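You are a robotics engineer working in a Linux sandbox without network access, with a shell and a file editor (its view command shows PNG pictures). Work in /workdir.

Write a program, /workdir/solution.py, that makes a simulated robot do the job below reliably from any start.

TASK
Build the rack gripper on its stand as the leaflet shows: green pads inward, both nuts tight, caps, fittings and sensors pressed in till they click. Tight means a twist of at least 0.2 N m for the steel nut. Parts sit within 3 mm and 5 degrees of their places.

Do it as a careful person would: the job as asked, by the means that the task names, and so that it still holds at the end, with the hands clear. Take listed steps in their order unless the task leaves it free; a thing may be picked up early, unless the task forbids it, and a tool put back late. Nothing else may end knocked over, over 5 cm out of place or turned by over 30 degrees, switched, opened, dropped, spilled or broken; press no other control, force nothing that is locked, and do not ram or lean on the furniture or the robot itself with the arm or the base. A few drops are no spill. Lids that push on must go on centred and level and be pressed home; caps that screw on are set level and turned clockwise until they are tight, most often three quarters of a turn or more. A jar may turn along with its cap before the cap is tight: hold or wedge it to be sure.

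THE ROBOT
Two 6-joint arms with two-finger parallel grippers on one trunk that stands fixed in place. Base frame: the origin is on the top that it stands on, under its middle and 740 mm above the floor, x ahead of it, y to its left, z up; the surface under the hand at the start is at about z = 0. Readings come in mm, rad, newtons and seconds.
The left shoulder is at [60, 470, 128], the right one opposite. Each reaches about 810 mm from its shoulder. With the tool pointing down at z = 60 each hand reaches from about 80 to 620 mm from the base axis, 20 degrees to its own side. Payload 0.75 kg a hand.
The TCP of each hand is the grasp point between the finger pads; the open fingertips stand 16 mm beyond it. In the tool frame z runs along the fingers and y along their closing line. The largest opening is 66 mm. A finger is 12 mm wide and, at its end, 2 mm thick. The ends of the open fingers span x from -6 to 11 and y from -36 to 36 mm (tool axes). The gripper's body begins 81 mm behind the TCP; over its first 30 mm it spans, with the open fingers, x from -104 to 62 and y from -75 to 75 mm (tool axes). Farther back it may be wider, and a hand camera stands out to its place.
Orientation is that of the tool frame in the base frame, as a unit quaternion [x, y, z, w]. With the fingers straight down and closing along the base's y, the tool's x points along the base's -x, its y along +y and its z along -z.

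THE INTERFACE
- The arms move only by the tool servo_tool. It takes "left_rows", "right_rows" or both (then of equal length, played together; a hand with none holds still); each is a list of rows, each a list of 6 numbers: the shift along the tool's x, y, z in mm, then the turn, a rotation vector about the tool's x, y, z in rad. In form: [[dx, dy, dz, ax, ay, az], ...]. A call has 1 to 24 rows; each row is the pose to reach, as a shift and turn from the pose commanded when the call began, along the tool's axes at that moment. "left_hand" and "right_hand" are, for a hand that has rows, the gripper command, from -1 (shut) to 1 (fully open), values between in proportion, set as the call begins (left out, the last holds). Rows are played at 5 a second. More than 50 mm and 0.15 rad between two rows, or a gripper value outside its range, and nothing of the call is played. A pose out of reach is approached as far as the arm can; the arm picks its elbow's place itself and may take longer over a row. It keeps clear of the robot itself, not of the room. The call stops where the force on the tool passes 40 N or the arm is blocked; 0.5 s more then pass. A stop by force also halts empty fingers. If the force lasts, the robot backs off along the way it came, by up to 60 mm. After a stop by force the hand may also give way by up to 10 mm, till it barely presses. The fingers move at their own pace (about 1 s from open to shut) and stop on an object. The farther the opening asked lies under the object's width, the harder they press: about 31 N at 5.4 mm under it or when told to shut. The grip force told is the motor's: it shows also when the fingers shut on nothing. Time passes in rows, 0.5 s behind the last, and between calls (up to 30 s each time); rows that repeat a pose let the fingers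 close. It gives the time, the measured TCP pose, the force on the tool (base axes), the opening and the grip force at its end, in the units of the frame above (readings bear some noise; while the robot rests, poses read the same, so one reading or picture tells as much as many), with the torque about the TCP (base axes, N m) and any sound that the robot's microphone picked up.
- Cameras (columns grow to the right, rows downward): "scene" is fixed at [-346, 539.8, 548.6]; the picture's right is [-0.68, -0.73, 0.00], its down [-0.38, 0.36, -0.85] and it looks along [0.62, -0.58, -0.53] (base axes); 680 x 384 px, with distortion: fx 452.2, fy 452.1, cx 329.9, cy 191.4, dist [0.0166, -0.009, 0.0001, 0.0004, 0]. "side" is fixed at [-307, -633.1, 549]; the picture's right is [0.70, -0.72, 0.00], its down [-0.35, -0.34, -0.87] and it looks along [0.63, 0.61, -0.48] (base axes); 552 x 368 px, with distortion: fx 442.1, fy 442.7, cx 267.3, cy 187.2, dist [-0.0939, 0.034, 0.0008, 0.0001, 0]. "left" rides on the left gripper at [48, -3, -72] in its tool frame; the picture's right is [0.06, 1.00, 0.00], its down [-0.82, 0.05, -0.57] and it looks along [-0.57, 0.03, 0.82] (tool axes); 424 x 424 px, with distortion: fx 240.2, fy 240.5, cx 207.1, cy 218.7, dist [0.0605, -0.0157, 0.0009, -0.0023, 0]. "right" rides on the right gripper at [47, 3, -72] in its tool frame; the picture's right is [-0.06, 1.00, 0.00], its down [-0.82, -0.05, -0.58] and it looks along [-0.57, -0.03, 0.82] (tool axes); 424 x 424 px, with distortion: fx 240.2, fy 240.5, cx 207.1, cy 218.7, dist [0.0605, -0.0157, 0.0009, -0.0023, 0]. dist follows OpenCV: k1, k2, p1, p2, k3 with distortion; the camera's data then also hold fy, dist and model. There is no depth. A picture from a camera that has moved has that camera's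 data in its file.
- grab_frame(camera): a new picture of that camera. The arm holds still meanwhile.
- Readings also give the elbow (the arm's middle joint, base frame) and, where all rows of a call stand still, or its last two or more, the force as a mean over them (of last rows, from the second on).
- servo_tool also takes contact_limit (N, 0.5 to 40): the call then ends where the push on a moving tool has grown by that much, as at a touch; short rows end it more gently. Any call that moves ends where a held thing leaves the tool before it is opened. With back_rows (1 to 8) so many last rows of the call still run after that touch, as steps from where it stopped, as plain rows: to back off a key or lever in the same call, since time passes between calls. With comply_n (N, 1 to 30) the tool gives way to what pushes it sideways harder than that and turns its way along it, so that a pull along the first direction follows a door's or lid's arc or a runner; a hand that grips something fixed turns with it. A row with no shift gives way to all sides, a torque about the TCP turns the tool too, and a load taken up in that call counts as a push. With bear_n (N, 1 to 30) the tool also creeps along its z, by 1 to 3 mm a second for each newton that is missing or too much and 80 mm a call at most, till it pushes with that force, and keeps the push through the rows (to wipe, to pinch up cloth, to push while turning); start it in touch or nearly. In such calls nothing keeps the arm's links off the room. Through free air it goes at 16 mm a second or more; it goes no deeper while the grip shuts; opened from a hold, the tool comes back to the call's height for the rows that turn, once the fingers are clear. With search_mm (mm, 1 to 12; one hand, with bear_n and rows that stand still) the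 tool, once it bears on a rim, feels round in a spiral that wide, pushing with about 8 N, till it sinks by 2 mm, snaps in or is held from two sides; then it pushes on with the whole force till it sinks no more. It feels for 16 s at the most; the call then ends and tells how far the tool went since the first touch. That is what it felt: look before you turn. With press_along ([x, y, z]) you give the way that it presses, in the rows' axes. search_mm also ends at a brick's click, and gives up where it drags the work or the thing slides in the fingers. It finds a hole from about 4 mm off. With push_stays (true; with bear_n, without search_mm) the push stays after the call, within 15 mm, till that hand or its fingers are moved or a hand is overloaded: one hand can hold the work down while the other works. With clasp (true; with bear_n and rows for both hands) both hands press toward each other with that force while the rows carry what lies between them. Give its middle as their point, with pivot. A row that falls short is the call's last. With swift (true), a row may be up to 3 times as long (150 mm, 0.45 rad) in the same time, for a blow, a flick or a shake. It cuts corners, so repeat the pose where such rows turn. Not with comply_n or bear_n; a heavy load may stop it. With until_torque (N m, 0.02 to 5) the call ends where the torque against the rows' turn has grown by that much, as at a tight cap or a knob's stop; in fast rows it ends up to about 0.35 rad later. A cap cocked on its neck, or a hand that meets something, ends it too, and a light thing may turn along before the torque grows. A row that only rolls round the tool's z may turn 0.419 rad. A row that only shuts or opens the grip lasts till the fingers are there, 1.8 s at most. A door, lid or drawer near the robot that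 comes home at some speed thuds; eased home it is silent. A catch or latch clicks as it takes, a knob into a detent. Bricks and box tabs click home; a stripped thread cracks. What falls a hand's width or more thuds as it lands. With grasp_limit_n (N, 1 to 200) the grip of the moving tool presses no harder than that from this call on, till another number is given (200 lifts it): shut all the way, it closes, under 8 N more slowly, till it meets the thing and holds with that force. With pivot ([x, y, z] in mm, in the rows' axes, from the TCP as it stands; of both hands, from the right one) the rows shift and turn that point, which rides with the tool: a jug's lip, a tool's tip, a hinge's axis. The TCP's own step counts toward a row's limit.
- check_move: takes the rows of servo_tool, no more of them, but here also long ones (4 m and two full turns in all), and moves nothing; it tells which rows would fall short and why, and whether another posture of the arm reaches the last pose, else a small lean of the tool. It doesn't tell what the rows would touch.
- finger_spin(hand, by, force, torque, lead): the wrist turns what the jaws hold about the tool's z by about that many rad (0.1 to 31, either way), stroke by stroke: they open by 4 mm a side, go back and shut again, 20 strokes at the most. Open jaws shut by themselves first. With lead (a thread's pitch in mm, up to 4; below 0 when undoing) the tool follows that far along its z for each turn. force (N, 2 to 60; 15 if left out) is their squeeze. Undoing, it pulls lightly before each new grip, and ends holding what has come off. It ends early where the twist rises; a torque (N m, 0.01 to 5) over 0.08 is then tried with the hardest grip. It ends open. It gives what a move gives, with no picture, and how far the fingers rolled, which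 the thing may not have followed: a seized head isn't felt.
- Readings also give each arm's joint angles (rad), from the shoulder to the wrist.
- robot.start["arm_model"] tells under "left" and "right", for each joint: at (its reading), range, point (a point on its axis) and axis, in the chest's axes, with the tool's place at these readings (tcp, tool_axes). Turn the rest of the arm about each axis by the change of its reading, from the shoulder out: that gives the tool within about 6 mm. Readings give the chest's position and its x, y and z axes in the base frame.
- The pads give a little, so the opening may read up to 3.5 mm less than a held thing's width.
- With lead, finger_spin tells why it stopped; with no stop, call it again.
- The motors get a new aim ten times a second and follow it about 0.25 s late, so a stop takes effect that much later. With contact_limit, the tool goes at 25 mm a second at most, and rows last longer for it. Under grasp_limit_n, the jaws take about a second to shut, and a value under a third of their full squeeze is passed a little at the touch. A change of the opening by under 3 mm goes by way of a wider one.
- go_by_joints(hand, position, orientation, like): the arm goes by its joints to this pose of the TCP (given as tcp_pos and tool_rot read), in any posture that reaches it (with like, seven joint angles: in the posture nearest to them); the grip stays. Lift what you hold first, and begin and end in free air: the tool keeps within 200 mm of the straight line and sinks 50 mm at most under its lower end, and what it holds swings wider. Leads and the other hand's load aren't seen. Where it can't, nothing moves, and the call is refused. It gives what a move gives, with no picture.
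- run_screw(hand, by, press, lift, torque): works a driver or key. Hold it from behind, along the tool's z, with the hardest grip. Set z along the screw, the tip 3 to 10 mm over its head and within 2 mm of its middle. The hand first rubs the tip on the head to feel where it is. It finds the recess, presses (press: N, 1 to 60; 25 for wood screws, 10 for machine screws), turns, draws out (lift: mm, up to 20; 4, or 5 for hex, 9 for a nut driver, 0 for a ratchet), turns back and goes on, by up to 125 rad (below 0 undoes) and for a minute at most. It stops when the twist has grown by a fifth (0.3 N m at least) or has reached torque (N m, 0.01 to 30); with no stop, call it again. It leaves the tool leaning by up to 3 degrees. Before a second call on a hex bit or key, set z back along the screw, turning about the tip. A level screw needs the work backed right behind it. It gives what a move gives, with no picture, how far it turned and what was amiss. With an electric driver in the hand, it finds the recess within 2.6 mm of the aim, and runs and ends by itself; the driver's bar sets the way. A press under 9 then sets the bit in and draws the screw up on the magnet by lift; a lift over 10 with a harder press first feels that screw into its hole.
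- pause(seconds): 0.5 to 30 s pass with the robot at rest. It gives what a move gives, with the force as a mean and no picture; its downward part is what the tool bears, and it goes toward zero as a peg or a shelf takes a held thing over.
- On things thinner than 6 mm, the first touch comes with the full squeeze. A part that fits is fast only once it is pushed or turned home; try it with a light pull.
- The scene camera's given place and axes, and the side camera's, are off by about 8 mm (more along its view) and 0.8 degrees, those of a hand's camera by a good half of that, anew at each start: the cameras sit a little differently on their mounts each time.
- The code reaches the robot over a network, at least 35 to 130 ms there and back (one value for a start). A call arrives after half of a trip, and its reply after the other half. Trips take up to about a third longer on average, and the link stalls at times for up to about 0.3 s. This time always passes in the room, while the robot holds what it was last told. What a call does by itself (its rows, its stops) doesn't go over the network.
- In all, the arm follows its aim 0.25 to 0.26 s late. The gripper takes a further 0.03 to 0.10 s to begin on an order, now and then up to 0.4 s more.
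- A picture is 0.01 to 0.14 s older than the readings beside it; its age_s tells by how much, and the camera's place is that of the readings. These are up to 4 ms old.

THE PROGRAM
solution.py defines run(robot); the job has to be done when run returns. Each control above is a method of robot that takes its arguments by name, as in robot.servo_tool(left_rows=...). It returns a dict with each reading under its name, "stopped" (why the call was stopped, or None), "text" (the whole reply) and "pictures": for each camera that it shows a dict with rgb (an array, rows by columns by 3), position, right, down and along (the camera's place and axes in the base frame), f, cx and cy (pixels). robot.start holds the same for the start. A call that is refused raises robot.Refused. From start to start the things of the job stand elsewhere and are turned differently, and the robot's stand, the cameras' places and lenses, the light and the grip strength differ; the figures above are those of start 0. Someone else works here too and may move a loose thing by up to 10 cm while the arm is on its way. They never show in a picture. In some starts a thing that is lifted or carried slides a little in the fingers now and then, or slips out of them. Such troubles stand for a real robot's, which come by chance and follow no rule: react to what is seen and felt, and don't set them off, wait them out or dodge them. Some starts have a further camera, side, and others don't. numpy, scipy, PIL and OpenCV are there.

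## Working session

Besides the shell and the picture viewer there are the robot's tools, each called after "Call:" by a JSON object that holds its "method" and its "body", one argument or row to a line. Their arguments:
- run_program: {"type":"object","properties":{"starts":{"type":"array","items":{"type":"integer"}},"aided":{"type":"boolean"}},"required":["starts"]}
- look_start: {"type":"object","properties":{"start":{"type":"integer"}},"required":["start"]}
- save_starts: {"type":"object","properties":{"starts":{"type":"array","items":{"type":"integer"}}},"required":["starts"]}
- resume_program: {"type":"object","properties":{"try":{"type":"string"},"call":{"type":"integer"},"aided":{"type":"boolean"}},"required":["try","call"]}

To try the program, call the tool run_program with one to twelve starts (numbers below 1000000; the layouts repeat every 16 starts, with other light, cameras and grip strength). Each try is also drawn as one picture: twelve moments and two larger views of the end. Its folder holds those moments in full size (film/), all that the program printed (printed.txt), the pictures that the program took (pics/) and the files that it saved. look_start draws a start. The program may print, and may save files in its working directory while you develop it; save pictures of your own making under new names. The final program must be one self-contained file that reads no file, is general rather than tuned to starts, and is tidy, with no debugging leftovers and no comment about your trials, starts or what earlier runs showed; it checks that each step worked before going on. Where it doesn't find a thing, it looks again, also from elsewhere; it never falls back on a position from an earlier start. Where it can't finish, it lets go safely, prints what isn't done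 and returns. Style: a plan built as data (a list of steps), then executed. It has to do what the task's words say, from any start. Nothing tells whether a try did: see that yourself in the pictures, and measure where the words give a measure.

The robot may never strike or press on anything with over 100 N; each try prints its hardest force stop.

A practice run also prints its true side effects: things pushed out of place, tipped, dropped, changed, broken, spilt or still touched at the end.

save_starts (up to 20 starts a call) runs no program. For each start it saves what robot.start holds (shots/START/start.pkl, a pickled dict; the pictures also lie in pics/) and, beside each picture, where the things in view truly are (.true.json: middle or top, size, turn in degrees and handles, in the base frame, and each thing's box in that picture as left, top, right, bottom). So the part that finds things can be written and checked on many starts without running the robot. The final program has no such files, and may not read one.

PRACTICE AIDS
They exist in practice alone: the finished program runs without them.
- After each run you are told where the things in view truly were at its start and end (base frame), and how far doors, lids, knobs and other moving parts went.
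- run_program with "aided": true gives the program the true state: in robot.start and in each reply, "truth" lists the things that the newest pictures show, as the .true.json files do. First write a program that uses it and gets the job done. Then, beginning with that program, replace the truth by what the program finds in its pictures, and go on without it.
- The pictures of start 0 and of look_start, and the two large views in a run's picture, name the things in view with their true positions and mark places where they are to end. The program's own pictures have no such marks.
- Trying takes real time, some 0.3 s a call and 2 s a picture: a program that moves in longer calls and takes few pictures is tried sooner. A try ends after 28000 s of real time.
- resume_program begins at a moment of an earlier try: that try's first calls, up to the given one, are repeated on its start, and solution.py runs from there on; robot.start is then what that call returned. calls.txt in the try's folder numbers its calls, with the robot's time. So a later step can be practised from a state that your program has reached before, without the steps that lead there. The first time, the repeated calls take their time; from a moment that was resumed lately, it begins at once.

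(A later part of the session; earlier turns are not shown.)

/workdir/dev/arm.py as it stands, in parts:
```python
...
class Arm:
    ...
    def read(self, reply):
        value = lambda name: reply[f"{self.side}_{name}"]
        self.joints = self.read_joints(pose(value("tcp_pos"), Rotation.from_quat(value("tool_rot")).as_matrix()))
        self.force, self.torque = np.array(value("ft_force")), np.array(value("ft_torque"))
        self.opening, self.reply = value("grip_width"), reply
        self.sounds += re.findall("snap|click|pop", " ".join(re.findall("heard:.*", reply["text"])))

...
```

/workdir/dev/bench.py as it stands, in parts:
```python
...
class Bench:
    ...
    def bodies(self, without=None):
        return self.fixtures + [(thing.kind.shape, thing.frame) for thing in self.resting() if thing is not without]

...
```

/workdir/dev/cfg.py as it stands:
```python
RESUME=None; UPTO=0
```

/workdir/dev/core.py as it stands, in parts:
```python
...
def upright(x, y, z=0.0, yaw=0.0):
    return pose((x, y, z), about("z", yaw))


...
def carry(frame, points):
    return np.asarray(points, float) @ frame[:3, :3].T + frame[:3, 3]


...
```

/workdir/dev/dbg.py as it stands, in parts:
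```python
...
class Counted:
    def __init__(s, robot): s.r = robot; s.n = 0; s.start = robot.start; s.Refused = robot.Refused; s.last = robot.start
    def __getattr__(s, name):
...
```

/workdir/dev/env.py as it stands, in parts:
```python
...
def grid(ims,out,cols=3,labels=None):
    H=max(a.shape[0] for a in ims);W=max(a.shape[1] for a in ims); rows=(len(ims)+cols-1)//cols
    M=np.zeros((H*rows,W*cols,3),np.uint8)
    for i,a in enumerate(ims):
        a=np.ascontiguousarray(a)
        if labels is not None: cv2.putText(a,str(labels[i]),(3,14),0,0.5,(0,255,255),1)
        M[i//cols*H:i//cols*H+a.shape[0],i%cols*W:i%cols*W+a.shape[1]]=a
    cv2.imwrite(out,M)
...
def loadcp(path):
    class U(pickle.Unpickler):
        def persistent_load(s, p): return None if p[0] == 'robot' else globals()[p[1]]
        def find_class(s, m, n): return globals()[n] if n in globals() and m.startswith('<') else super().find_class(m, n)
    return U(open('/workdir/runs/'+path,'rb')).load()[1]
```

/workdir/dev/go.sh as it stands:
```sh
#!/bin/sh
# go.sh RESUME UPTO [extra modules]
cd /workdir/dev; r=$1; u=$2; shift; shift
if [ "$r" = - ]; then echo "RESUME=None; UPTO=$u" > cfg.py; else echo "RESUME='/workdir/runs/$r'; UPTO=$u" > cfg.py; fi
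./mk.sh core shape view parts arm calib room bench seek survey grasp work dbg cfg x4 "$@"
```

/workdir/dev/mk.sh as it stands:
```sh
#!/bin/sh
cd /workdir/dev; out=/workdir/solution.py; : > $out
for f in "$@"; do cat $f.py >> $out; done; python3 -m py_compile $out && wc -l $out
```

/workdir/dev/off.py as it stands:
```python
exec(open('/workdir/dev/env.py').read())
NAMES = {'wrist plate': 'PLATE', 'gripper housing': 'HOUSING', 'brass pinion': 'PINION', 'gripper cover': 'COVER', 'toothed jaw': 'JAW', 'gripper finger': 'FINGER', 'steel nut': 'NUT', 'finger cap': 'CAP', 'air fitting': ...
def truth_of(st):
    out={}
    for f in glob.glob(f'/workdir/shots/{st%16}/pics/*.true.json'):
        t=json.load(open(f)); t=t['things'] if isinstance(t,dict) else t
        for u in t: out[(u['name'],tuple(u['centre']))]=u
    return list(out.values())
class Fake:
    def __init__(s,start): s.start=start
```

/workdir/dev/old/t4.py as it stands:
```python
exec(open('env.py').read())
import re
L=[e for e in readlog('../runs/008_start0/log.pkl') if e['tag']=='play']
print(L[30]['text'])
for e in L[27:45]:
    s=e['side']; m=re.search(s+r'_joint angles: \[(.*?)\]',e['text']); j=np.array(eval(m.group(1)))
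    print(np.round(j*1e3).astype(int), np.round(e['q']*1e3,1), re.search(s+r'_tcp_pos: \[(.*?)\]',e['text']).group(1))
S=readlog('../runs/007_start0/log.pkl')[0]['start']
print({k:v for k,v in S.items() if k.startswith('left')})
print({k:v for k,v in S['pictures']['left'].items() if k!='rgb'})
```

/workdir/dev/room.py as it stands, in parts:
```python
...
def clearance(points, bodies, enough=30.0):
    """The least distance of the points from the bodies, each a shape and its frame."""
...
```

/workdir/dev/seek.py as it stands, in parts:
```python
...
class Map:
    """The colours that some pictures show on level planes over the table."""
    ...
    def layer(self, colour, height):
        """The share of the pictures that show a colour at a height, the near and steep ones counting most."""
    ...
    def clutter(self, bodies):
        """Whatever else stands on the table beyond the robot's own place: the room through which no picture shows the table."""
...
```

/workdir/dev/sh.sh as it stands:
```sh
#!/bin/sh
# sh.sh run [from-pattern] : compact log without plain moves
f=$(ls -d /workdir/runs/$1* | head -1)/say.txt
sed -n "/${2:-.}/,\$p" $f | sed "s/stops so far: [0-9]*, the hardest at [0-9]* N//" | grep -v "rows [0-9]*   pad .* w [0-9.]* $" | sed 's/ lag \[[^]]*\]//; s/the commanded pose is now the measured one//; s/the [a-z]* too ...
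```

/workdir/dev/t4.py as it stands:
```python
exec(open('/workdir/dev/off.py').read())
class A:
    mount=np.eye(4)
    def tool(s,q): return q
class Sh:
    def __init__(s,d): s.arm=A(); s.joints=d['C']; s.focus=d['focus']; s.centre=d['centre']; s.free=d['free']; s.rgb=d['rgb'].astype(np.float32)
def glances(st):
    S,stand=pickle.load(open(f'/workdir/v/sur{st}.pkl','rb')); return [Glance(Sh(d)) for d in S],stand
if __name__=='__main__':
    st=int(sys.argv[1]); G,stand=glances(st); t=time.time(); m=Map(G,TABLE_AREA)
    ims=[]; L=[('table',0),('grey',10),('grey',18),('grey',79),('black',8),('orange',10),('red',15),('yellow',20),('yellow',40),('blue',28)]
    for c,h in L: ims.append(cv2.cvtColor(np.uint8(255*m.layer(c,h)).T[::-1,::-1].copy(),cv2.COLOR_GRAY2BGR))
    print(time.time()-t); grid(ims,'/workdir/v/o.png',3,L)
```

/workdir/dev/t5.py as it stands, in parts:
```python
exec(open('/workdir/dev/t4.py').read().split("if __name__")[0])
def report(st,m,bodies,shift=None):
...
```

Call:
{"method": "run_program", "body": {
  "starts": [99,101,106,108,109,110]
}}

```text
start 99: the program crashed; ended at 5 s after 4 calls; force stops 0; side effects: none; picture: runs/024_start99/film.png
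truly, at the start (base frame, mm): wrist plate middle [452.0, 205.0, 5.0], turned 47.0 degrees; gripper housing middle [273.0, 263.0, 9.0], turned 56.0 degrees; brass pinion middle [80.0, -139.0, 11.0], turned 50.0 degrees; gripper cover middle [422.0, 343.0, 4.0], turned -73.0 degrees; toothed jaw middle [218.0, -92.0, 21.0], turned -58.0 degrees; gripper finger middle [344.0, -486.0, 40.0], turned -3.0 degrees; toothed jaw middle [324.0, -217.0, 21.0], turned -105.0 degrees; gripper finger middle [455.0, -349.0, 40.0], turned -163.0 degrees; steel nut middle [160.0, -336.0, 8.0], turned -165.0 degrees; finger cap middle [296.0, 121.0, 8.0], turned -91.0 degrees; air fitting middle [487.0, -181.0, 14.0], turned -8.0 degrees; jaw sensor middle [508.0, 6.0, 20.0], turned 27.0 degrees; steel nut middle [384.0, -362.0, 8.0], turned 124.0 degrees; finger cap middle [254.0, 31.0, 8.0], turned -148.0 degrees; air fitting middle [230.0, -236.0, 14.0], turned 152.0 degrees; jaw sensor middle [307.0, -381.0, 20.0], turned 99.0 degrees
truly, at the end (base frame, mm): wrist plate middle [452.0, 205.0, 5.0], turned 47.0 degrees; gripper housing middle [273.0, 263.0, 9.0], turned 56.0 degrees; brass pinion middle [80.0, -139.0, 11.0], turned 50.0 degrees; gripper cover middle [422.0, 343.0, 4.0], turned -73.0 degrees; toothed jaw middle [218.0, -92.0, 21.0], turned -58.0 degrees; gripper finger middle [344.0, -486.0, 40.0], turned -3.0 degrees; toothed jaw middle [324.0, -217.0, 21.0], turned -105.0 degrees; gripper finger middle [455.0, -349.0, 40.0], turned -163.0 degrees; steel nut middle [160.0, -336.0, 8.0], turned -165.0 degrees; finger cap middle [296.0, 121.0, 8.0], turned -91.0 degrees; air fitting middle [487.0, -181.0, 14.0], turned -8.0 degrees; jaw sensor middle [508.0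, 6.0, 20.0], turned 27.0 degrees; steel nut middle [384.0, -362.0, 8.0], turned 124.0 degrees; finger cap middle [254.0, 31.0, 8.0], turned -148.0 degrees; air fitting middle [230.0, -236.0, 14.0], turned 152.0 degrees; jaw sensor middle [307.0, -381.0, 20.0], turned 99.0 degrees
Traceback (most recent call last):
  File "solution.py", line 1592, in run
    find_stand(b); survey(b); checkpoint(b, 'survey')
    ~~~~~~~~~~^^^
  File "solution.py", line 1103, in find_stand
    shot = bench.shoot(arm)
  File "solution.py", line 833, in shoot
    shot = Shot(arm, arm.picture())
                     ~~~~~~~~~~~^^
  File "solution.py", line 1556, in picture
    pic = _picture(self); self.robot.pic = pic; note('pic', self, pic=pic, mount=self.mount, truth2=getattr(self.robot, 'truth', None)); return pic
                                                ~~~~^^^^^^^^^^^^^^^^^^^^^^^^^^^^^^^^^^^^^^^^^^^^^^^^^^^^^^^^^^^^^^^^^^^^^^^^^^^^^^^^^^^
  File "solution.py", line 1508, in note
    with open('log.pkl', 'ab') as f: pickle.dump(e, f)
                                     ~~~~~~~~~~~^^^^^^
AttributeError: Can't get local object 'Counted.__getattr__.<locals>.call'

start 101: the program crashed; ended at 5 s after 4 calls; force stops 0; side effects: none; picture: runs/024_start101/film.png
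truly, at the start (base frame, mm): wrist plate middle [438.0, 96.0, 5.0], turned -94.0 degrees; gripper housing middle [259.0, 330.0, 9.0], turned -78.0 degrees; brass pinion middle [165.0, -51.0, 11.0], turned -13.0 degrees; gripper cover middle [420.0, 228.0, 4.0], turned -134.0 degrees; toothed jaw middle [111.0, -76.0, 21.0], turned 90.0 degrees; gripper finger middle [542.0, -176.0, 40.0], turned -73.0 degrees; toothed jaw middle [488.0, -334.0, 21.0], turned 147.0 degrees; gripper finger middle [377.0, -386.0, 40.0], turned 94.0 degrees; steel nut middle [146.0, -288.0, 8.0], turned 109.0 degrees; finger cap middle [234.0, -111.0, 8.0], turned 95.0 degrees; air fitting middle [290.0, -120.0, 14.0], turned -34.0 degrees; jaw sensor middle [411.0, -240.0, 20.0], turned -11.0 degrees; steel nut middle [620.0, -187.0, 8.0], turned -159.0 degrees; finger cap middle [256.0, -315.0, 8.0], turned -123.0 degrees; air fitting middle [181.0, 43.0, 14.0], turned -50.0 degrees; jaw sensor middle [306.0, -255.0, 20.0], turned -12.0 degrees
truly, at the end (base frame, mm): wrist plate middle [438.0, 96.0, 5.0], turned -94.0 degrees; gripper housing middle [259.0, 330.0, 9.0], turned -78.0 degrees; brass pinion middle [165.0, -51.0, 11.0], turned -13.0 degrees; gripper cover middle [420.0, 228.0, 4.0], turned -134.0 degrees; toothed jaw middle [111.0, -76.0, 21.0], turned 90.0 degrees; gripper finger middle [542.0, -176.0, 40.0], turned -73.0 degrees; toothed jaw middle [488.0, -334.0, 21.0], turned 147.0 degrees; gripper finger middle [377.0, -386.0, 40.0], turned 94.0 degrees; steel nut middle [146.0, -288.0, 8.0], turned 109.0 degrees; finger cap middle [234.0, -111.0, 8.0], turned 95.0 degrees; air fitting middle [290.0, -120.0, 14.0], turned -34.0 degrees; jaw sensor middle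 [411.0, -240.0, 20.0], turned -11.0 degrees; steel nut middle [620.0, -187.0, 8.0], turned -159.0 degrees; finger cap middle [256.0, -315.0, 8.0], turned -123.0 degrees; air fitting middle [181.0, 43.0, 14.0], turned -50.0 degrees; jaw sensor middle [306.0, -255.0, 20.0], turned -12.0 degrees
Traceback (most recent call last):
  File "solution.py", line 1592, in run
    find_stand(b); survey(b); checkpoint(b, 'survey')
    ~~~~~~~~~~^^^
  File "solution.py", line 1103, in find_stand
    shot = bench.shoot(arm)
  File "solution.py", line 833, in shoot
    shot = Shot(arm, arm.picture())
                     ~~~~~~~~~~~^^
  File "solution.py", line 1556, in picture
    pic = _picture(self); self.robot.pic = pic; note('pic', self, pic=pic, mount=self.mount, truth2=getattr(self.robot, 'truth', None)); return pic
                                                ~~~~^^^^^^^^^^^^^^^^^^^^^^^^^^^^^^^^^^^^^^^^^^^^^^^^^^^^^^^^^^^^^^^^^^^^^^^^^^^^^^^^^^^
  File "solution.py", line 1508, in note
    with open('log.pkl', 'ab') as f: pickle.dump(e, f)
                                     ~~~~~~~~~~~^^^^^^
AttributeError: Can't get local object 'Counted.__getattr__.<locals>.call'

start 106: the program crashed; ended at 5 s after 4 calls; force stops 0; side effects: none; picture: runs/024_start106/film.png
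truly, at the start (base frame, mm): wrist plate middle [230.0, 243.0, 5.0], turned 137.0 degrees; gripper housing middle [35.0, 160.0, 9.0], turned 152.0 degrees; brass pinion middle [481.0, -213.0, 11.0], turned 26.0 degrees; gripper cover middle [272.0, 391.0, 4.0], turned 148.0 degrees; toothed jaw middle [-13.0, -99.0, 21.0], turned 169.0 degrees; gripper finger middle [233.0, -150.0, 40.0], turned 9.0 degrees; toothed jaw middle [320.0, -416.0, 21.0], turned -172.0 degrees; gripper finger middle [135.0, -203.0, 40.0], turned -102.0 degrees; steel nut middle [457.0, -264.0, 8.0], turned -43.0 degrees; finger cap middle [366.0, 11.0, 8.0], turned 95.0 degrees; air fitting middle [414.0, -199.0, 14.0], turned 6.0 degrees; jaw sensor middle [358.0, 110.0, 20.0], turned -69.0 degrees; steel nut middle [43.0, -281.0, 8.0], turned -1.0 degrees; finger cap middle [460.0, -310.0, 8.0], turned 133.0 degrees; air fitting middle [99.0, -140.0, 14.0], turned -3.0 degrees; jaw sensor middle [314.0, -275.0, 20.0], turned 144.0 degrees
truly, at the end (base frame, mm): wrist plate middle [230.0, 243.0, 5.0], turned 137.0 degrees; gripper housing middle [35.0, 160.0, 9.0], turned 152.0 degrees; brass pinion middle [481.0, -213.0, 11.0], turned 26.0 degrees; gripper cover middle [272.0, 391.0, 4.0], turned 148.0 degrees; toothed jaw middle [-13.0, -99.0, 21.0], turned 169.0 degrees; gripper finger middle [233.0, -150.0, 40.0], turned 9.0 degrees; toothed jaw middle [320.0, -416.0, 21.0], turned -172.0 degrees; gripper finger middle [135.0, -203.0, 40.0], turned -102.0 degrees; steel nut middle [457.0, -264.0, 8.0], turned -43.0 degrees; finger cap middle [366.0, 11.0, 8.0], turned 95.0 degrees; air fitting middle [414.0, -199.0, 14.0], turned 6.0 degrees; jaw sensor middle [358.0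, 110.0, 20.0], turned -69.0 degrees; steel nut middle [43.0, -281.0, 8.0], turned -1.0 degrees; finger cap middle [460.0, -310.0, 8.0], turned 133.0 degrees; air fitting middle [99.0, -140.0, 14.0], turned -3.0 degrees; jaw sensor middle [314.0, -275.0, 20.0], turned 144.0 degrees
Traceback (most recent call last):
  File "solution.py", line 1592, in run
    find_stand(b); survey(b); checkpoint(b, 'survey')
    ~~~~~~~~~~^^^
  File "solution.py", line 1103, in find_stand
    shot = bench.shoot(arm)
  File "solution.py", line 833, in shoot
    shot = Shot(arm, arm.picture())
                     ~~~~~~~~~~~^^
  File "solution.py", line 1556, in picture
    pic = _picture(self); self.robot.pic = pic; note('pic', self, pic=pic, mount=self.mount, truth2=getattr(self.robot, 'truth', None)); return pic
                                                ~~~~^^^^^^^^^^^^^^^^^^^^^^^^^^^^^^^^^^^^^^^^^^^^^^^^^^^^^^^^^^^^^^^^^^^^^^^^^^^^^^^^^^^
  File "solution.py", line 1508, in note
    with open('log.pkl', 'ab') as f: pickle.dump(e, f)
                                     ~~~~~~~~~~~^^^^^^
AttributeError: Can't get local object 'Counted.__getattr__.<locals>.call'

start 108: the program crashed; ended at 5 s after 4 calls; force stops 0; side effects: none; picture: runs/024_start108/film.png
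truly, at the start (base frame, mm): wrist plate middle [345.0, 173.0, 5.0], turned -81.0 degrees; gripper housing middle [152.0, 208.0, 9.0], turned 126.0 degrees; brass pinion middle [601.0, -342.0, 11.0], turned 166.0 degrees; gripper cover middle [446.0, 160.0, 4.0], turned 5.0 degrees; toothed jaw middle [210.0, -219.0, 21.0], turned 49.0 degrees; gripper finger middle [277.0, -341.0, 40.0], turned 91.0 degrees; toothed jaw middle [78.0, -286.0, 21.0], turned 47.0 degrees; gripper finger middle [483.0, -320.0, 40.0], turned -87.0 degrees; steel nut middle [307.0, -413.0, 8.0], turned 156.0 degrees; finger cap middle [310.0, -154.0, 8.0], turned 155.0 degrees; air fitting middle [353.0, -211.0, 14.0], turned 136.0 degrees; jaw sensor middle [278.0, -117.0, 20.0], turned 70.0 degrees; steel nut middle [512.0, -152.0, 8.0], turned 72.0 degrees; finger cap middle [248.0, -76.0, 8.0], turned -138.0 degrees; air fitting middle [456.0, 102.0, 14.0], turned 123.0 degrees; jaw sensor middle [481.0, -16.0, 20.0], turned -148.0 degrees
truly, at the end (base frame, mm): wrist plate middle [345.0, 173.0, 5.0], turned -81.0 degrees; gripper housing middle [152.0, 208.0, 9.0], turned 126.0 degrees; brass pinion middle [601.0, -342.0, 11.0], turned 166.0 degrees; gripper cover middle [446.0, 160.0, 4.0], turned 5.0 degrees; toothed jaw middle [210.0, -219.0, 21.0], turned 49.0 degrees; gripper finger middle [277.0, -341.0, 40.0], turned 91.0 degrees; toothed jaw middle [78.0, -286.0, 21.0], turned 47.0 degrees; gripper finger middle [483.0, -320.0, 40.0], turned -87.0 degrees; steel nut middle [307.0, -413.0, 8.0], turned 156.0 degrees; finger cap middle [310.0, -154.0, 8.0], turned 155.0 degrees; air fitting middle [353.0, -211.0, 14.0], turned 136.0 degrees; jaw sensor middle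 [278.0, -117.0, 20.0], turned 70.0 degrees; steel nut middle [512.0, -152.0, 8.0], turned 72.0 degrees; finger cap middle [248.0, -76.0, 8.0], turned -138.0 degrees; air fitting middle [456.0, 102.0, 14.0], turned 123.0 degrees; jaw sensor middle [481.0, -16.0, 20.0], turned -148.0 degrees
Traceback (most recent call last):
  File "solution.py", line 1592, in run
    find_stand(b); survey(b); checkpoint(b, 'survey')
    ~~~~~~~~~~^^^
  File "solution.py", line 1103, in find_stand
    shot = bench.shoot(arm)
  File "solution.py", line 833, in shoot
    shot = Shot(arm, arm.picture())
                     ~~~~~~~~~~~^^
  File "solution.py", line 1556, in picture
    pic = _picture(self); self.robot.pic = pic; note('pic', self, pic=pic, mount=self.mount, truth2=getattr(self.robot, 'truth', None)); return pic
                                                ~~~~^^^^^^^^^^^^^^^^^^^^^^^^^^^^^^^^^^^^^^^^^^^^^^^^^^^^^^^^^^^^^^^^^^^^^^^^^^^^^^^^^^^
  File "solution.py", line 1508, in note
    with open('log.pkl', 'ab') as f: pickle.dump(e, f)
                                     ~~~~~~~~~~~^^^^^^
AttributeError: Can't get local object 'Counted.__getattr__.<locals>.call'

start 109: the program crashed; ended at 5 s after 4 calls; force stops 0; side effects: none; picture: runs/024_start109/film.png
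truly, at the start (base frame, mm): wrist plate middle [353.0, 353.0, 5.0], turned 177.0 degrees; gripper housing middle [280.0, 212.0, 9.0], turned 144.0 degrees; brass pinion middle [302.0, -321.0, 11.0], turned -62.0 degrees; gripper cover middle [475.0, -30.0, 4.0], turned -82.0 degrees; toothed jaw middle [313.0, -464.0, 21.0], turned 156.0 degrees; gripper finger middle [488.0, -334.0, 40.0], turned -136.0 degrees; toothed jaw middle [286.0, -230.0, 21.0], turned 75.0 degrees; gripper finger middle [520.0, -262.0, 40.0], turned 151.0 degrees; steel nut middle [133.0, -308.0, 8.0], turned -53.0 degrees; finger cap middle [422.0, -311.0, 8.0], turned 22.0 degrees; air fitting middle [478.0, -17.0, 22.0], turned 103.0 degrees; jaw sensor middle [518.0, -440.0, 20.0], turned 161.0 degrees; steel nut middle [220.0, -304.0, 8.0], turned -78.0 degrees; finger cap middle [405.0, -432.0, 8.0], turned 106.0 degrees; air fitting middle [264.0, -108.0, 14.0], turned 112.0 degrees; jaw sensor middle [177.0, -150.0, 20.0], turned 17.0 degrees
truly, at the end (base frame, mm): wrist plate middle [353.0, 353.0, 5.0], turned 177.0 degrees; gripper housing middle [280.0, 212.0, 9.0], turned 144.0 degrees; brass pinion middle [302.0, -321.0, 11.0], turned -62.0 degrees; gripper cover middle [475.0, -30.0, 4.0], turned -82.0 degrees; toothed jaw middle [313.0, -464.0, 21.0], turned 156.0 degrees; gripper finger middle [488.0, -334.0, 40.0], turned -136.0 degrees; toothed jaw middle [286.0, -230.0, 21.0], turned 75.0 degrees; gripper finger middle [520.0, -262.0, 40.0], turned 151.0 degrees; steel nut middle [133.0, -308.0, 8.0], turned -53.0 degrees; finger cap middle [422.0, -311.0, 8.0], turned 22.0 degrees; air fitting middle [478.0, -17.0, 22.0], turned 103.0 degrees; jaw sensor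 middle [518.0, -440.0, 20.0], turned 161.0 degrees; steel nut middle [220.0, -304.0, 8.0], turned -78.0 degrees; finger cap middle [405.0, -432.0, 8.0], turned 106.0 degrees; air fitting middle [264.0, -108.0, 14.0], turned 112.0 degrees; jaw sensor middle [177.0, -150.0, 20.0], turned 17.0 degrees
Traceback (most recent call last):
  File "solution.py", line 1592, in run
    find_stand(b); survey(b); checkpoint(b, 'survey')
    ~~~~~~~~~~^^^
  File "solution.py", line 1103, in find_stand
    shot = bench.shoot(arm)
  File "solution.py", line 833, in shoot
    shot = Shot(arm, arm.picture())
                     ~~~~~~~~~~~^^
  File "solution.py", line 1556, in picture
    pic = _picture(self); self.robot.pic = pic; note('pic', self, pic=pic, mount=self.mount, truth2=getattr(self.robot, 'truth', None)); return pic
                                                ~~~~^^^^^^^^^^^^^^^^^^^^^^^^^^^^^^^^^^^^^^^^^^^^^^^^^^^^^^^^^^^^^^^^^^^^^^^^^^^^^^^^^^^
  File "solution.py", line 1508, in note
    with open('log.pkl', 'ab') as f: pickle.dump(e, f)
                                     ~~~~~~~~~~~^^^^^^
AttributeError: Can't get local object 'Counted.__getattr__.<locals>.call'

start 110: the program crashed; ended at 5 s after 4 calls; force stops 0; side effects: none; picture: runs/024_start110/film.png
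truly, at the start (base frame, mm): wrist plate middle [415.0, 220.0, 5.0], turned 23.0 degrees; gripper housing middle [156.0, 287.0, 9.0], turned 33.0 degrees; brass pinion middle [113.0, -58.0, 11.0], turned 169.0 degrees; gripper cover middle [365.0, 421.0, 4.0], turned 134.0 degrees; toothed jaw middle [256.0, -240.0, 21.0], turned -38.0 degrees; gripper finger middle [367.0, -297.0, 40.0], turned 48.0 degrees; toothed jaw middle [44.0, -120.0, 21.0], turned -81.0 degrees; gripper finger middle [430.0, -177.0, 40.0], turned 68.0 degrees; steel nut middle [46.0, -330.0, 8.0], turned -7.0 degrees; finger cap middle [402.0, -55.0, 8.0], turned 54.0 degrees; air fitting middle [273.0, -151.0, 14.0], turned -158.0 degrees; jaw sensor middle [483.0, -204.0, 20.0], turned 155.0 degrees; steel nut middle [444.0, -261.0, 8.0], turned -10.0 degrees; finger cap middle [527.0, -249.0, 8.0], turned -176.0 degrees; air fitting middle [338.0, -390.0, 14.0], turned -179.0 degrees; jaw sensor middle [408.0, -363.0, 20.0], turned 22.0 degrees
truly, at the end (base frame, mm): wrist plate middle [415.0, 220.0, 5.0], turned 23.0 degrees; gripper housing middle [156.0, 287.0, 9.0], turned 33.0 degrees; brass pinion middle [113.0, -58.0, 11.0], turned 169.0 degrees; gripper cover middle [365.0, 421.0, 4.0], turned 134.0 degrees; toothed jaw middle [256.0, -240.0, 21.0], turned -38.0 degrees; gripper finger middle [367.0, -297.0, 40.0], turned 48.0 degrees; toothed jaw middle [44.0, -120.0, 21.0], turned -81.0 degrees; gripper finger middle [430.0, -177.0, 40.0], turned 68.0 degrees; steel nut middle [46.0, -330.0, 8.0], turned -7.0 degrees; finger cap middle [402.0, -55.0, 8.0], turned 54.0 degrees; air fitting middle [273.0, -151.0, 14.0], turned -158.0 degrees; jaw sensor middle [483.0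, -204.0, 20.0], turned 155.0 degrees; steel nut middle [444.0, -261.0, 8.0], turned -10.0 degrees; finger cap middle [527.0, -249.0, 8.0], turned -176.0 degrees; air fitting middle [338.0, -390.0, 14.0], turned -179.0 degrees; jaw sensor middle [408.0, -363.0, 20.0], turned 22.0 degrees
Traceback (most recent call last):
  File "solution.py", line 1592, in run
    find_stand(b); survey(b); checkpoint(b, 'survey')
    ~~~~~~~~~~^^^
  File "solution.py", line 1103, in find_stand
    shot = bench.shoot(arm)
  File "solution.py", line 833, in shoot
    shot = Shot(arm, arm.picture())
                     ~~~~~~~~~~~^^
  File "solution.py", line 1556, in picture
    pic = _picture(self); self.robot.pic = pic; note('pic', self, pic=pic, mount=self.mount, truth2=getattr(self.robot, 'truth', None)); return pic
                                                ~~~~^^^^^^^^^^^^^^^^^^^^^^^^^^^^^^^^^^^^^^^^^^^^^^^^^^^^^^^^^^^^^^^^^^^^^^^^^^^^^^^^^^^
  File "solution.py", line 1508, in note
    with open('log.pkl', 'ab') as f: pickle.dump(e, f)
                                     ~~~~~~~~~~~^^^^^^
AttributeError: Can't get local object 'Counted.__getattr__.<locals>.call'
```

```bash
cd /workdir/dev; sed -i "s/s.last = robot.start$/s.last = robot.start; s.truth = None/" dbg.py; grep -n "s.truth = None" dbg.py | cut -c1-60; ./go.sh - 0 x6; cat > t1.py <<'E'
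exec(open('/workdir/dev/off.py').read())
import collections
Z=collections.defaultdict(list)
for st in range(16):
    for t in truth_of(st): Z[t['name']].append((t['centre'][2],t['tilt'],st))
for k,v in Z.items():
    med=np.median([a[0] for a in v]); print(k,med,[a for a in v if abs(a[0]-med)>.6 or a[1]])
# least gaps between parts
for st in range(16):
    T=[(globals()[NAMES[t['name']]],upright(*t['centre'][:2],0,t['yaw'])) for t in truth_of(st)]; g=[]
    for i,(k,f) in enumerate(T):
        for j,(k2,f2) in enumerate(T):
            if i<j: g.append((round(clearance(carry(f,k.shape.points),[(k2.shape,f2)],99)),k.name,k2.name))
    print(st,sorted(g)[:3])
E
python3 t1.py
```

```text
12:    def __init__(s, robot): s.r = robot; s.n = 0; s.start
1593 /workdir/solution.py
wrist plate 5.0 []
gripper housing 9.0 []
brass pinion 11.0 []
gripper cover 4.0 []
toothed jaw 21.0 []
gripper finger 40.0 []
steel nut 8.0 []
finger cap 8.0 []
air fitting 14.0 [(22.0, 0, 13)]
jaw sensor 20.0 []
0 [(37, 'nut', 'cap'), (49, 'wrist plate', 'cover'), (53, 'finger', 'jaw')]
1 [(25, 'fitting', 'cap'), (39, 'finger', 'sensor'), (44, 'cap', 'fitting')]
2 [(22, 'finger', 'fitting'), (35, 'pinion', 'sensor'), (49, 'sensor', 'sensor')]
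3 [(38, 'finger', 'nut'), (40, 'housing', 'cover'), (41, 'housing', 'cap')]
4 [(4, 'wrist plate', 'fitting'), (24, 'cover', 'fitting'), (38, 'finger', 'sensor')]
5 [(30, 'pinion', 'jaw'), (38, 'wrist plate', 'cover'), (40, 'cap', 'fitting')]
6 [(37, 'wrist plate', 'fitting'), (40, 'finger', 'jaw'), (58, 'sensor', 'cap')]
7 [(19, 'wrist plate', 'cover'), (46, 'wrist plate', 'housing'), (48, 'finger', 'fitting')]
8 [(23, 'cap', 'fitting'), (51, 'sensor', 'cap'), (52, 'pinion', 'nut')]
9 [(23, 'wrist plate', 'cover'), (26, 'pinion', 'nut'), (29, 'jaw', 'cap')]
10 [(25, 'nut', 'cap'), (36, 'pinion', 'nut'), (42, 'finger', 'fitting')]
11 [(36, 'wrist plate', 'cover'), (40, 'jaw', 'sensor'), (42, 'finger', 'fitting')]
12 [(24, 'cover', 'fitting'), (26, 'wrist plate', 'cover'), (27, 'jaw', 'jaw')]
13 [(0, 'cover', 'fitting'), (26, 'jaw', 'nut'), (43, 'finger', 'finger')]
14 [(39, 'finger', 'sensor'), (46, 'sensor', 'cap'), (47, 'sensor', 'nut')]
15 [(21, 'finger', 'cap'), (35, 'cover', 'sensor'), (50, 'finger', 'nut')]
```

Call:
{"method": "run_program", "body": {
  "starts": [109]
}}

```text
start 109: the program ran to its end; ended at 161 s after 106 calls; force stops 0; side effects: none; picture: runs/025_start109/film.png
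truly, at the start (base frame, mm): wrist plate middle [353.0, 353.0, 5.0], turned 177.0 degrees; gripper housing middle [280.0, 212.0, 9.0], turned 144.0 degrees; brass pinion middle [302.0, -321.0, 11.0], turned -62.0 degrees; gripper cover middle [475.0, -30.0, 4.0], turned -82.0 degrees; toothed jaw middle [313.0, -464.0, 21.0], turned 156.0 degrees; gripper finger middle [488.0, -334.0, 40.0], turned -136.0 degrees; toothed jaw middle [286.0, -230.0, 21.0], turned 75.0 degrees; gripper finger middle [520.0, -262.0, 40.0], turned 151.0 degrees; steel nut middle [133.0, -308.0, 8.0], turned -53.0 degrees; finger cap middle [422.0, -311.0, 8.0], turned 22.0 degrees; air fitting middle [478.0, -17.0, 22.0], turned 103.0 degrees; jaw sensor middle [518.0, -440.0, 20.0], turned 161.0 degrees; steel nut middle [220.0, -304.0, 8.0], turned -78.0 degrees; finger cap middle [405.0, -432.0, 8.0], turned 106.0 degrees; air fitting middle [264.0, -108.0, 14.0], turned 112.0 degrees; jaw sensor middle [177.0, -150.0, 20.0], turned 17.0 degrees
truly, at the end (base frame, mm): wrist plate middle [353.0, 353.0, 5.0], turned 177.0 degrees; gripper housing middle [280.0, 212.0, 9.0], turned 144.0 degrees; brass pinion middle [302.0, -321.0, 11.0], turned -62.0 degrees; gripper cover middle [475.0, -30.0, 4.0], turned -82.0 degrees; toothed jaw middle [313.0, -464.0, 21.0], turned 156.0 degrees; gripper finger middle [488.0, -334.0, 40.0], turned -136.0 degrees; toothed jaw middle [286.0, -230.0, 21.0], turned 75.0 degrees; gripper finger middle [520.0, -262.0, 40.0], turned 151.0 degrees; steel nut middle [133.0, -308.0, 8.0], turned -53.0 degrees; finger cap middle [422.0, -311.0, 8.0], turned 22.0 degrees; air fitting middle [478.0, -17.0, 22.0], turned 103.0 degrees; jaw sensor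 middle [518.0, -440.0, 20.0], turned 161.0 degrees; steel nut middle [220.0, -304.0, 8.0], turned -78.0 degrees; finger cap middle [405.0, -432.0, 8.0], turned 106.0 degrees; air fitting middle [264.0, -108.0, 14.0], turned 112.0 degrees; jaw sensor middle [177.0, -150.0, 20.0], turned 17.0 degrees
15 160.5
```

```bash
cd /workdir/dev; ./sh.sh 025 . 150 | cut -c1-150 | head -70; cat > t9.py <<'E'
exec(open('/workdir/dev/t5.py').read().split("if __name__")[0])
run=sys.argv[1]; b=loadcp(sorted(glob.glob(f'/workdir/runs/{run}/cp_*.pkl'),key=lambda p:int(p.split('_')[-1][:-4]))[0][14:]); m=Map(b.glances); st=int(run.split('start')[1])
b.loose=[]; bodies=report(st,m,b.bodies()); H=m.clutter(bodies)
ims=[]; L=[('table',0),('plain',10),('grey',79),('black',8),('blue',28)]
for c,h in L: ims.append(cv2.cvtColor(np.uint8(255*m.layer(c,h)).T[::-1,::-1].copy(),cv2.COLOR_GRAY2BGR))
ims.append(cv2.resize(cv2.applyColorMap(np.uint8((H.gaps==0).sum(2)*17),cv2.COLORMAP_JET)[::-1,::-1],None,fx=3,fy=3,interpolation=0))
grid(ims,'/workdir/v/o.png',3,L+['hull'])
E
python3 t9.py 025_start109
```

```text
 2 l rows 5 open 66  pad [235.8  79.9 271.6] F [  7.4 -17.    9.4] w 66.0 
stand 0.6826781815283386 477 [339.63   7.15 -16.51] 91.77011690427112
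   4 see stand 0.68 n477 [ -0.   -0.1 -16.7] [ 5.5 -0.4 -0. ]
 5 l rows 4 open 66  pad [308.8  59.2 256.2] F [-9.2 13.2 -7.2] w 66.0 
   7 see stand 0.66 n471 [-2.8 -0.3  3.6] [-0.   0.2 -0. ]
 8 l rows 17 open 66  pad [349.1  83.9 243.8] F [ 2.8 -4.2  0.9] w 66.0 
   10 see stand 0.69 n389 [-1.5 -0.4  2.2] [ 0.1  0.2 -0. ]
 11 l rows 10 open 66  pad [365.8  47.8 192.9] F [-12.2  17.1  -7.7] w 66.0 
   13 see stand 0.77 n343 [-1.6 -0.4  1.8] [0.1 0.1 0.2]
 14 l rows 18 open 66  pad [348.6  45.6 188.5] F [-10.1  16.8  -7.7] w 66.0 
   16 see stand 0.76 n472 [ 0.7 -0.2  0.7] [-0.  -0.1 -0.1]
 17 l rows 18 open 66  pad [339.9  30.1 189.9] F [-3.2  6.8 -0.6] w 66.0 
   19 see stand 0.74 n332 [-0.7  0.5  0.7] [ 0.1  0.  -0. ]
 20 l rows 14 open 66  pad [236.2  79.4 271.9] F [  8.8 -17.    8.8] w 66.0 
   22 see stand 0.68 n486 [ 0.4 -0.6  0.1] [-0.1 -0.1 -0.1]
 23 l rows 6 open 66  pad [396.2 148.8 271.4] F [ 11.3 -13.2   8.9] w 66.0 
   25 see stand 0.63 n425 [-1.1 -0.9  0.1] [0.  0.1 0. ]
 26 l rows 4 open 66  pad [368.6 260.6 272.7] F [10.2 -8.5  4.9] w 66.0 
   28 see stand 0.72 n172 [-0.3  0.1  1.1] [-0.1  0.1 -0. ]
 29 l rows 6 open 66  pad [387.4 440.2 269.2] F [12.  -0.7  6.8] w 66.0 
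 32 l rows 5 open 66  pad [246.9 405.4 267. ] F [ 8.7 -0.9  5.2] w 66.0 
 35 l rows 21 open 66  pad [305.4 289.6 268.6] F [-5.2  5.7 -6.5] w 66.0 
   37 see stand 0.72 n163 [-0.9 -1.2  3.5] [-0.2  0.3  0.1]
 38 l rows 11 open 66  pad [230.3 227.5 268.7] F [-5.3  8.  -7.3] w 66.0 
   40 see stand 0.61 n138 [ 0.4 -1.6 -0.1] [-0.2 -0.1 -0.1]
 41 l rows 5 open 66  pad [114.3 163.1 267.7] F [-0.9  9.6 -7.1] w 66.0 
   43 see stand 0.90 n39 [-0.7 -1.3  1.8] [-0.2  0.  -0.1]
 44 l rows 8 open 66  pad [ 87.8 275.4 270.6] F [ 2.7 -7.   6.2] w 66.0 
   46 see stand 0.77 n43 [ 0.8 -0.7 -0.3] [-0.1 -0.1  0. ]
 47 l rows 7 open 66  pad [168.9  70.5 272.9] F [-5.3 13.8 -9.3] w 66.0 
   49 see stand 0.78 n307 [ 0.8  0.1 -0.3] [-0.  -0.1 -0. ]
 51 r rows 10 open 66  pad [316.7 -65.3 247.3] F [-11.1 -18.  -10.2] w 66.0 
   53 see stand 0.69 n468 [-12.7  11.7  -0.9] [-1.7  0.8 -1.3]
 54 r rows 17 open 66  pad [354.1 -87.2 246.3] F [4.  7.1 7.4] w 66.0 
   56 see stand 0.75 n380 [ 1.1 -1.2  0.6] [-0.  -0.1 -0.1]
 58 r rows 28 open 66  pad [339.9 -27.6 188.7] F [ -5.9 -10.1  -3. ] w 66.0 
   60 see stand 0.73 n282 [0.9 0.7 0.7] [ 0.2  0.1 -0.1]
 61 r rows 18 open 66  pad [347.8 -42.9 185.6] F [ 5.8 10.8  0.2] w 66.0 
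   63 see stand 0.72 n371 [-0.2 -0.1  0.1] [-0.1 -0.   0.1]
 64 r rows 18 open 66  pad [365.8 -48.4 184.6] F [ 8.6 13.1  1.7] w 66.0 
   66 see stand 0.78 n329 [ 0.4 -0.4  0. ] [-0.1 -0.  -0.1]
 67 r rows 18 open 66  pad [208.4 -71.7 266.1] F [ 4.7 13.3  5.1] w 66.0 
   69 see stand 0.71 n351 [ 0.4 -0.9  0.5] [-0.1 -0.1  0. ]
 70 r rows 7 open 66  pad [ 392.6 -151.3  268.1] F [6.  7.1 4.8] w 66.0 
   72 see stand 0.72 n435 [ 0.1  0.4 -0.2] [ 0.2 -0.  -0. ]
 73 r rows 5 open 66  pad [ 460.9 -259.4  265.5] F [14.5  9.4  8.7] w 66.0 
 76 r rows 6 open 66  pad [ 506.7 -429.9  266.2] F [16.1  2.4  7.2] w 66.0 
 79 r rows 5 open 66  pad [ 379.5 -523.8  265.5] F [13.6 -1.9  5.4] w 66.0 
 82 r rows 10 open 66  pad [ 422.1 -367.7  266.2] F [-12.7  -4.   -9.1] w 66.0 
 85 r rows 14 open 66  pad [ 358.7 -331.4  268.6] F [12.2  4.8  7.7] w 66.0 
   87 see stand 0.65 n78 [-0.8  0.7  1.2] [-0.1 -0.  -0. ]
 88 r rows 22 open 66  pad [ 376.9 -249.3  269.3] F [-8.9 -8.8 -7.6] w 66.0 
   90 see stand 0.65 n285 [ 1.6 -0.8  0.4] [ 0.1 -0.2 -0.1]
 92 r rows 25 open 66  pad [ 220.2 -229.4  269.8] F [5.4 8.1 4.1] w 66.0 
   94 see stand 0.70 n180 [ 0.6 -0.5  0.8] [-0.1 -0.1 -0. ]
 95 r rows 7 open 66  pad [ 258.5 -450.6  267.9] F [8.7 1.2 4.5] w 66.0 
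 98 r rows 24 open 66  pad [ 225.4 -319.6  270.3] F [6.3 5.8 7.5] w 66.0 
   100 see stand 0.69 n57 [ 0.6 -1.6  1.7] [-0.2 -0.2 -0.1]
 101 r rows 15 open 66  pad [ 108.9 -281.8  267.7] F [-0.4 -6.8 -8.9] w 66.0 
   103 see stand 0.64 n421 [0.9 0.4 0.4] [-0.   0.1  0.1]
 104 r rows 9 open 66  pad [ 111.1 -160.7  268.4] F [ -0.9 -10.9  -7.2] w 66.0 
   106 see stand 0.93 n41 [ 0.2 -0.1  0.4] [-0. -0.  0.]
found housing 0.8 [286. 210.] 144.0
found wrist plate 0.85 [362. 354.] 174.0
found cover 0.88 [478. -34.] 96.00000000000001
found sensor 0.96 [ 180. -150.] 0.0
found sensor 0.94 [ 518. -444.] 0.0
found pinion 0.79 [ 304. -322.] 0.0
found cap 0.87 [ 404. -434.] 0.0
found cap 0.86 [ 422. -314.] 0.0Traceback (most recent call last):
  File "/workdir/dev/t9.py", line 1, in <module>
    exec(open('/workdir/dev/t5.py').read().split("if __name__")[0])
    ~~~~^^^^^^^^^^^^^^^^^^^^^^^^^^^^^^^^^^^^^^^^^^^^^^^^^^^^^^^^^^^
  File "<string>", line 1
    exec(open('/workdir/dev/t4.py').read().split("
                                                 ^
SyntaxError: unterminated string literal (detected at line 1)
```

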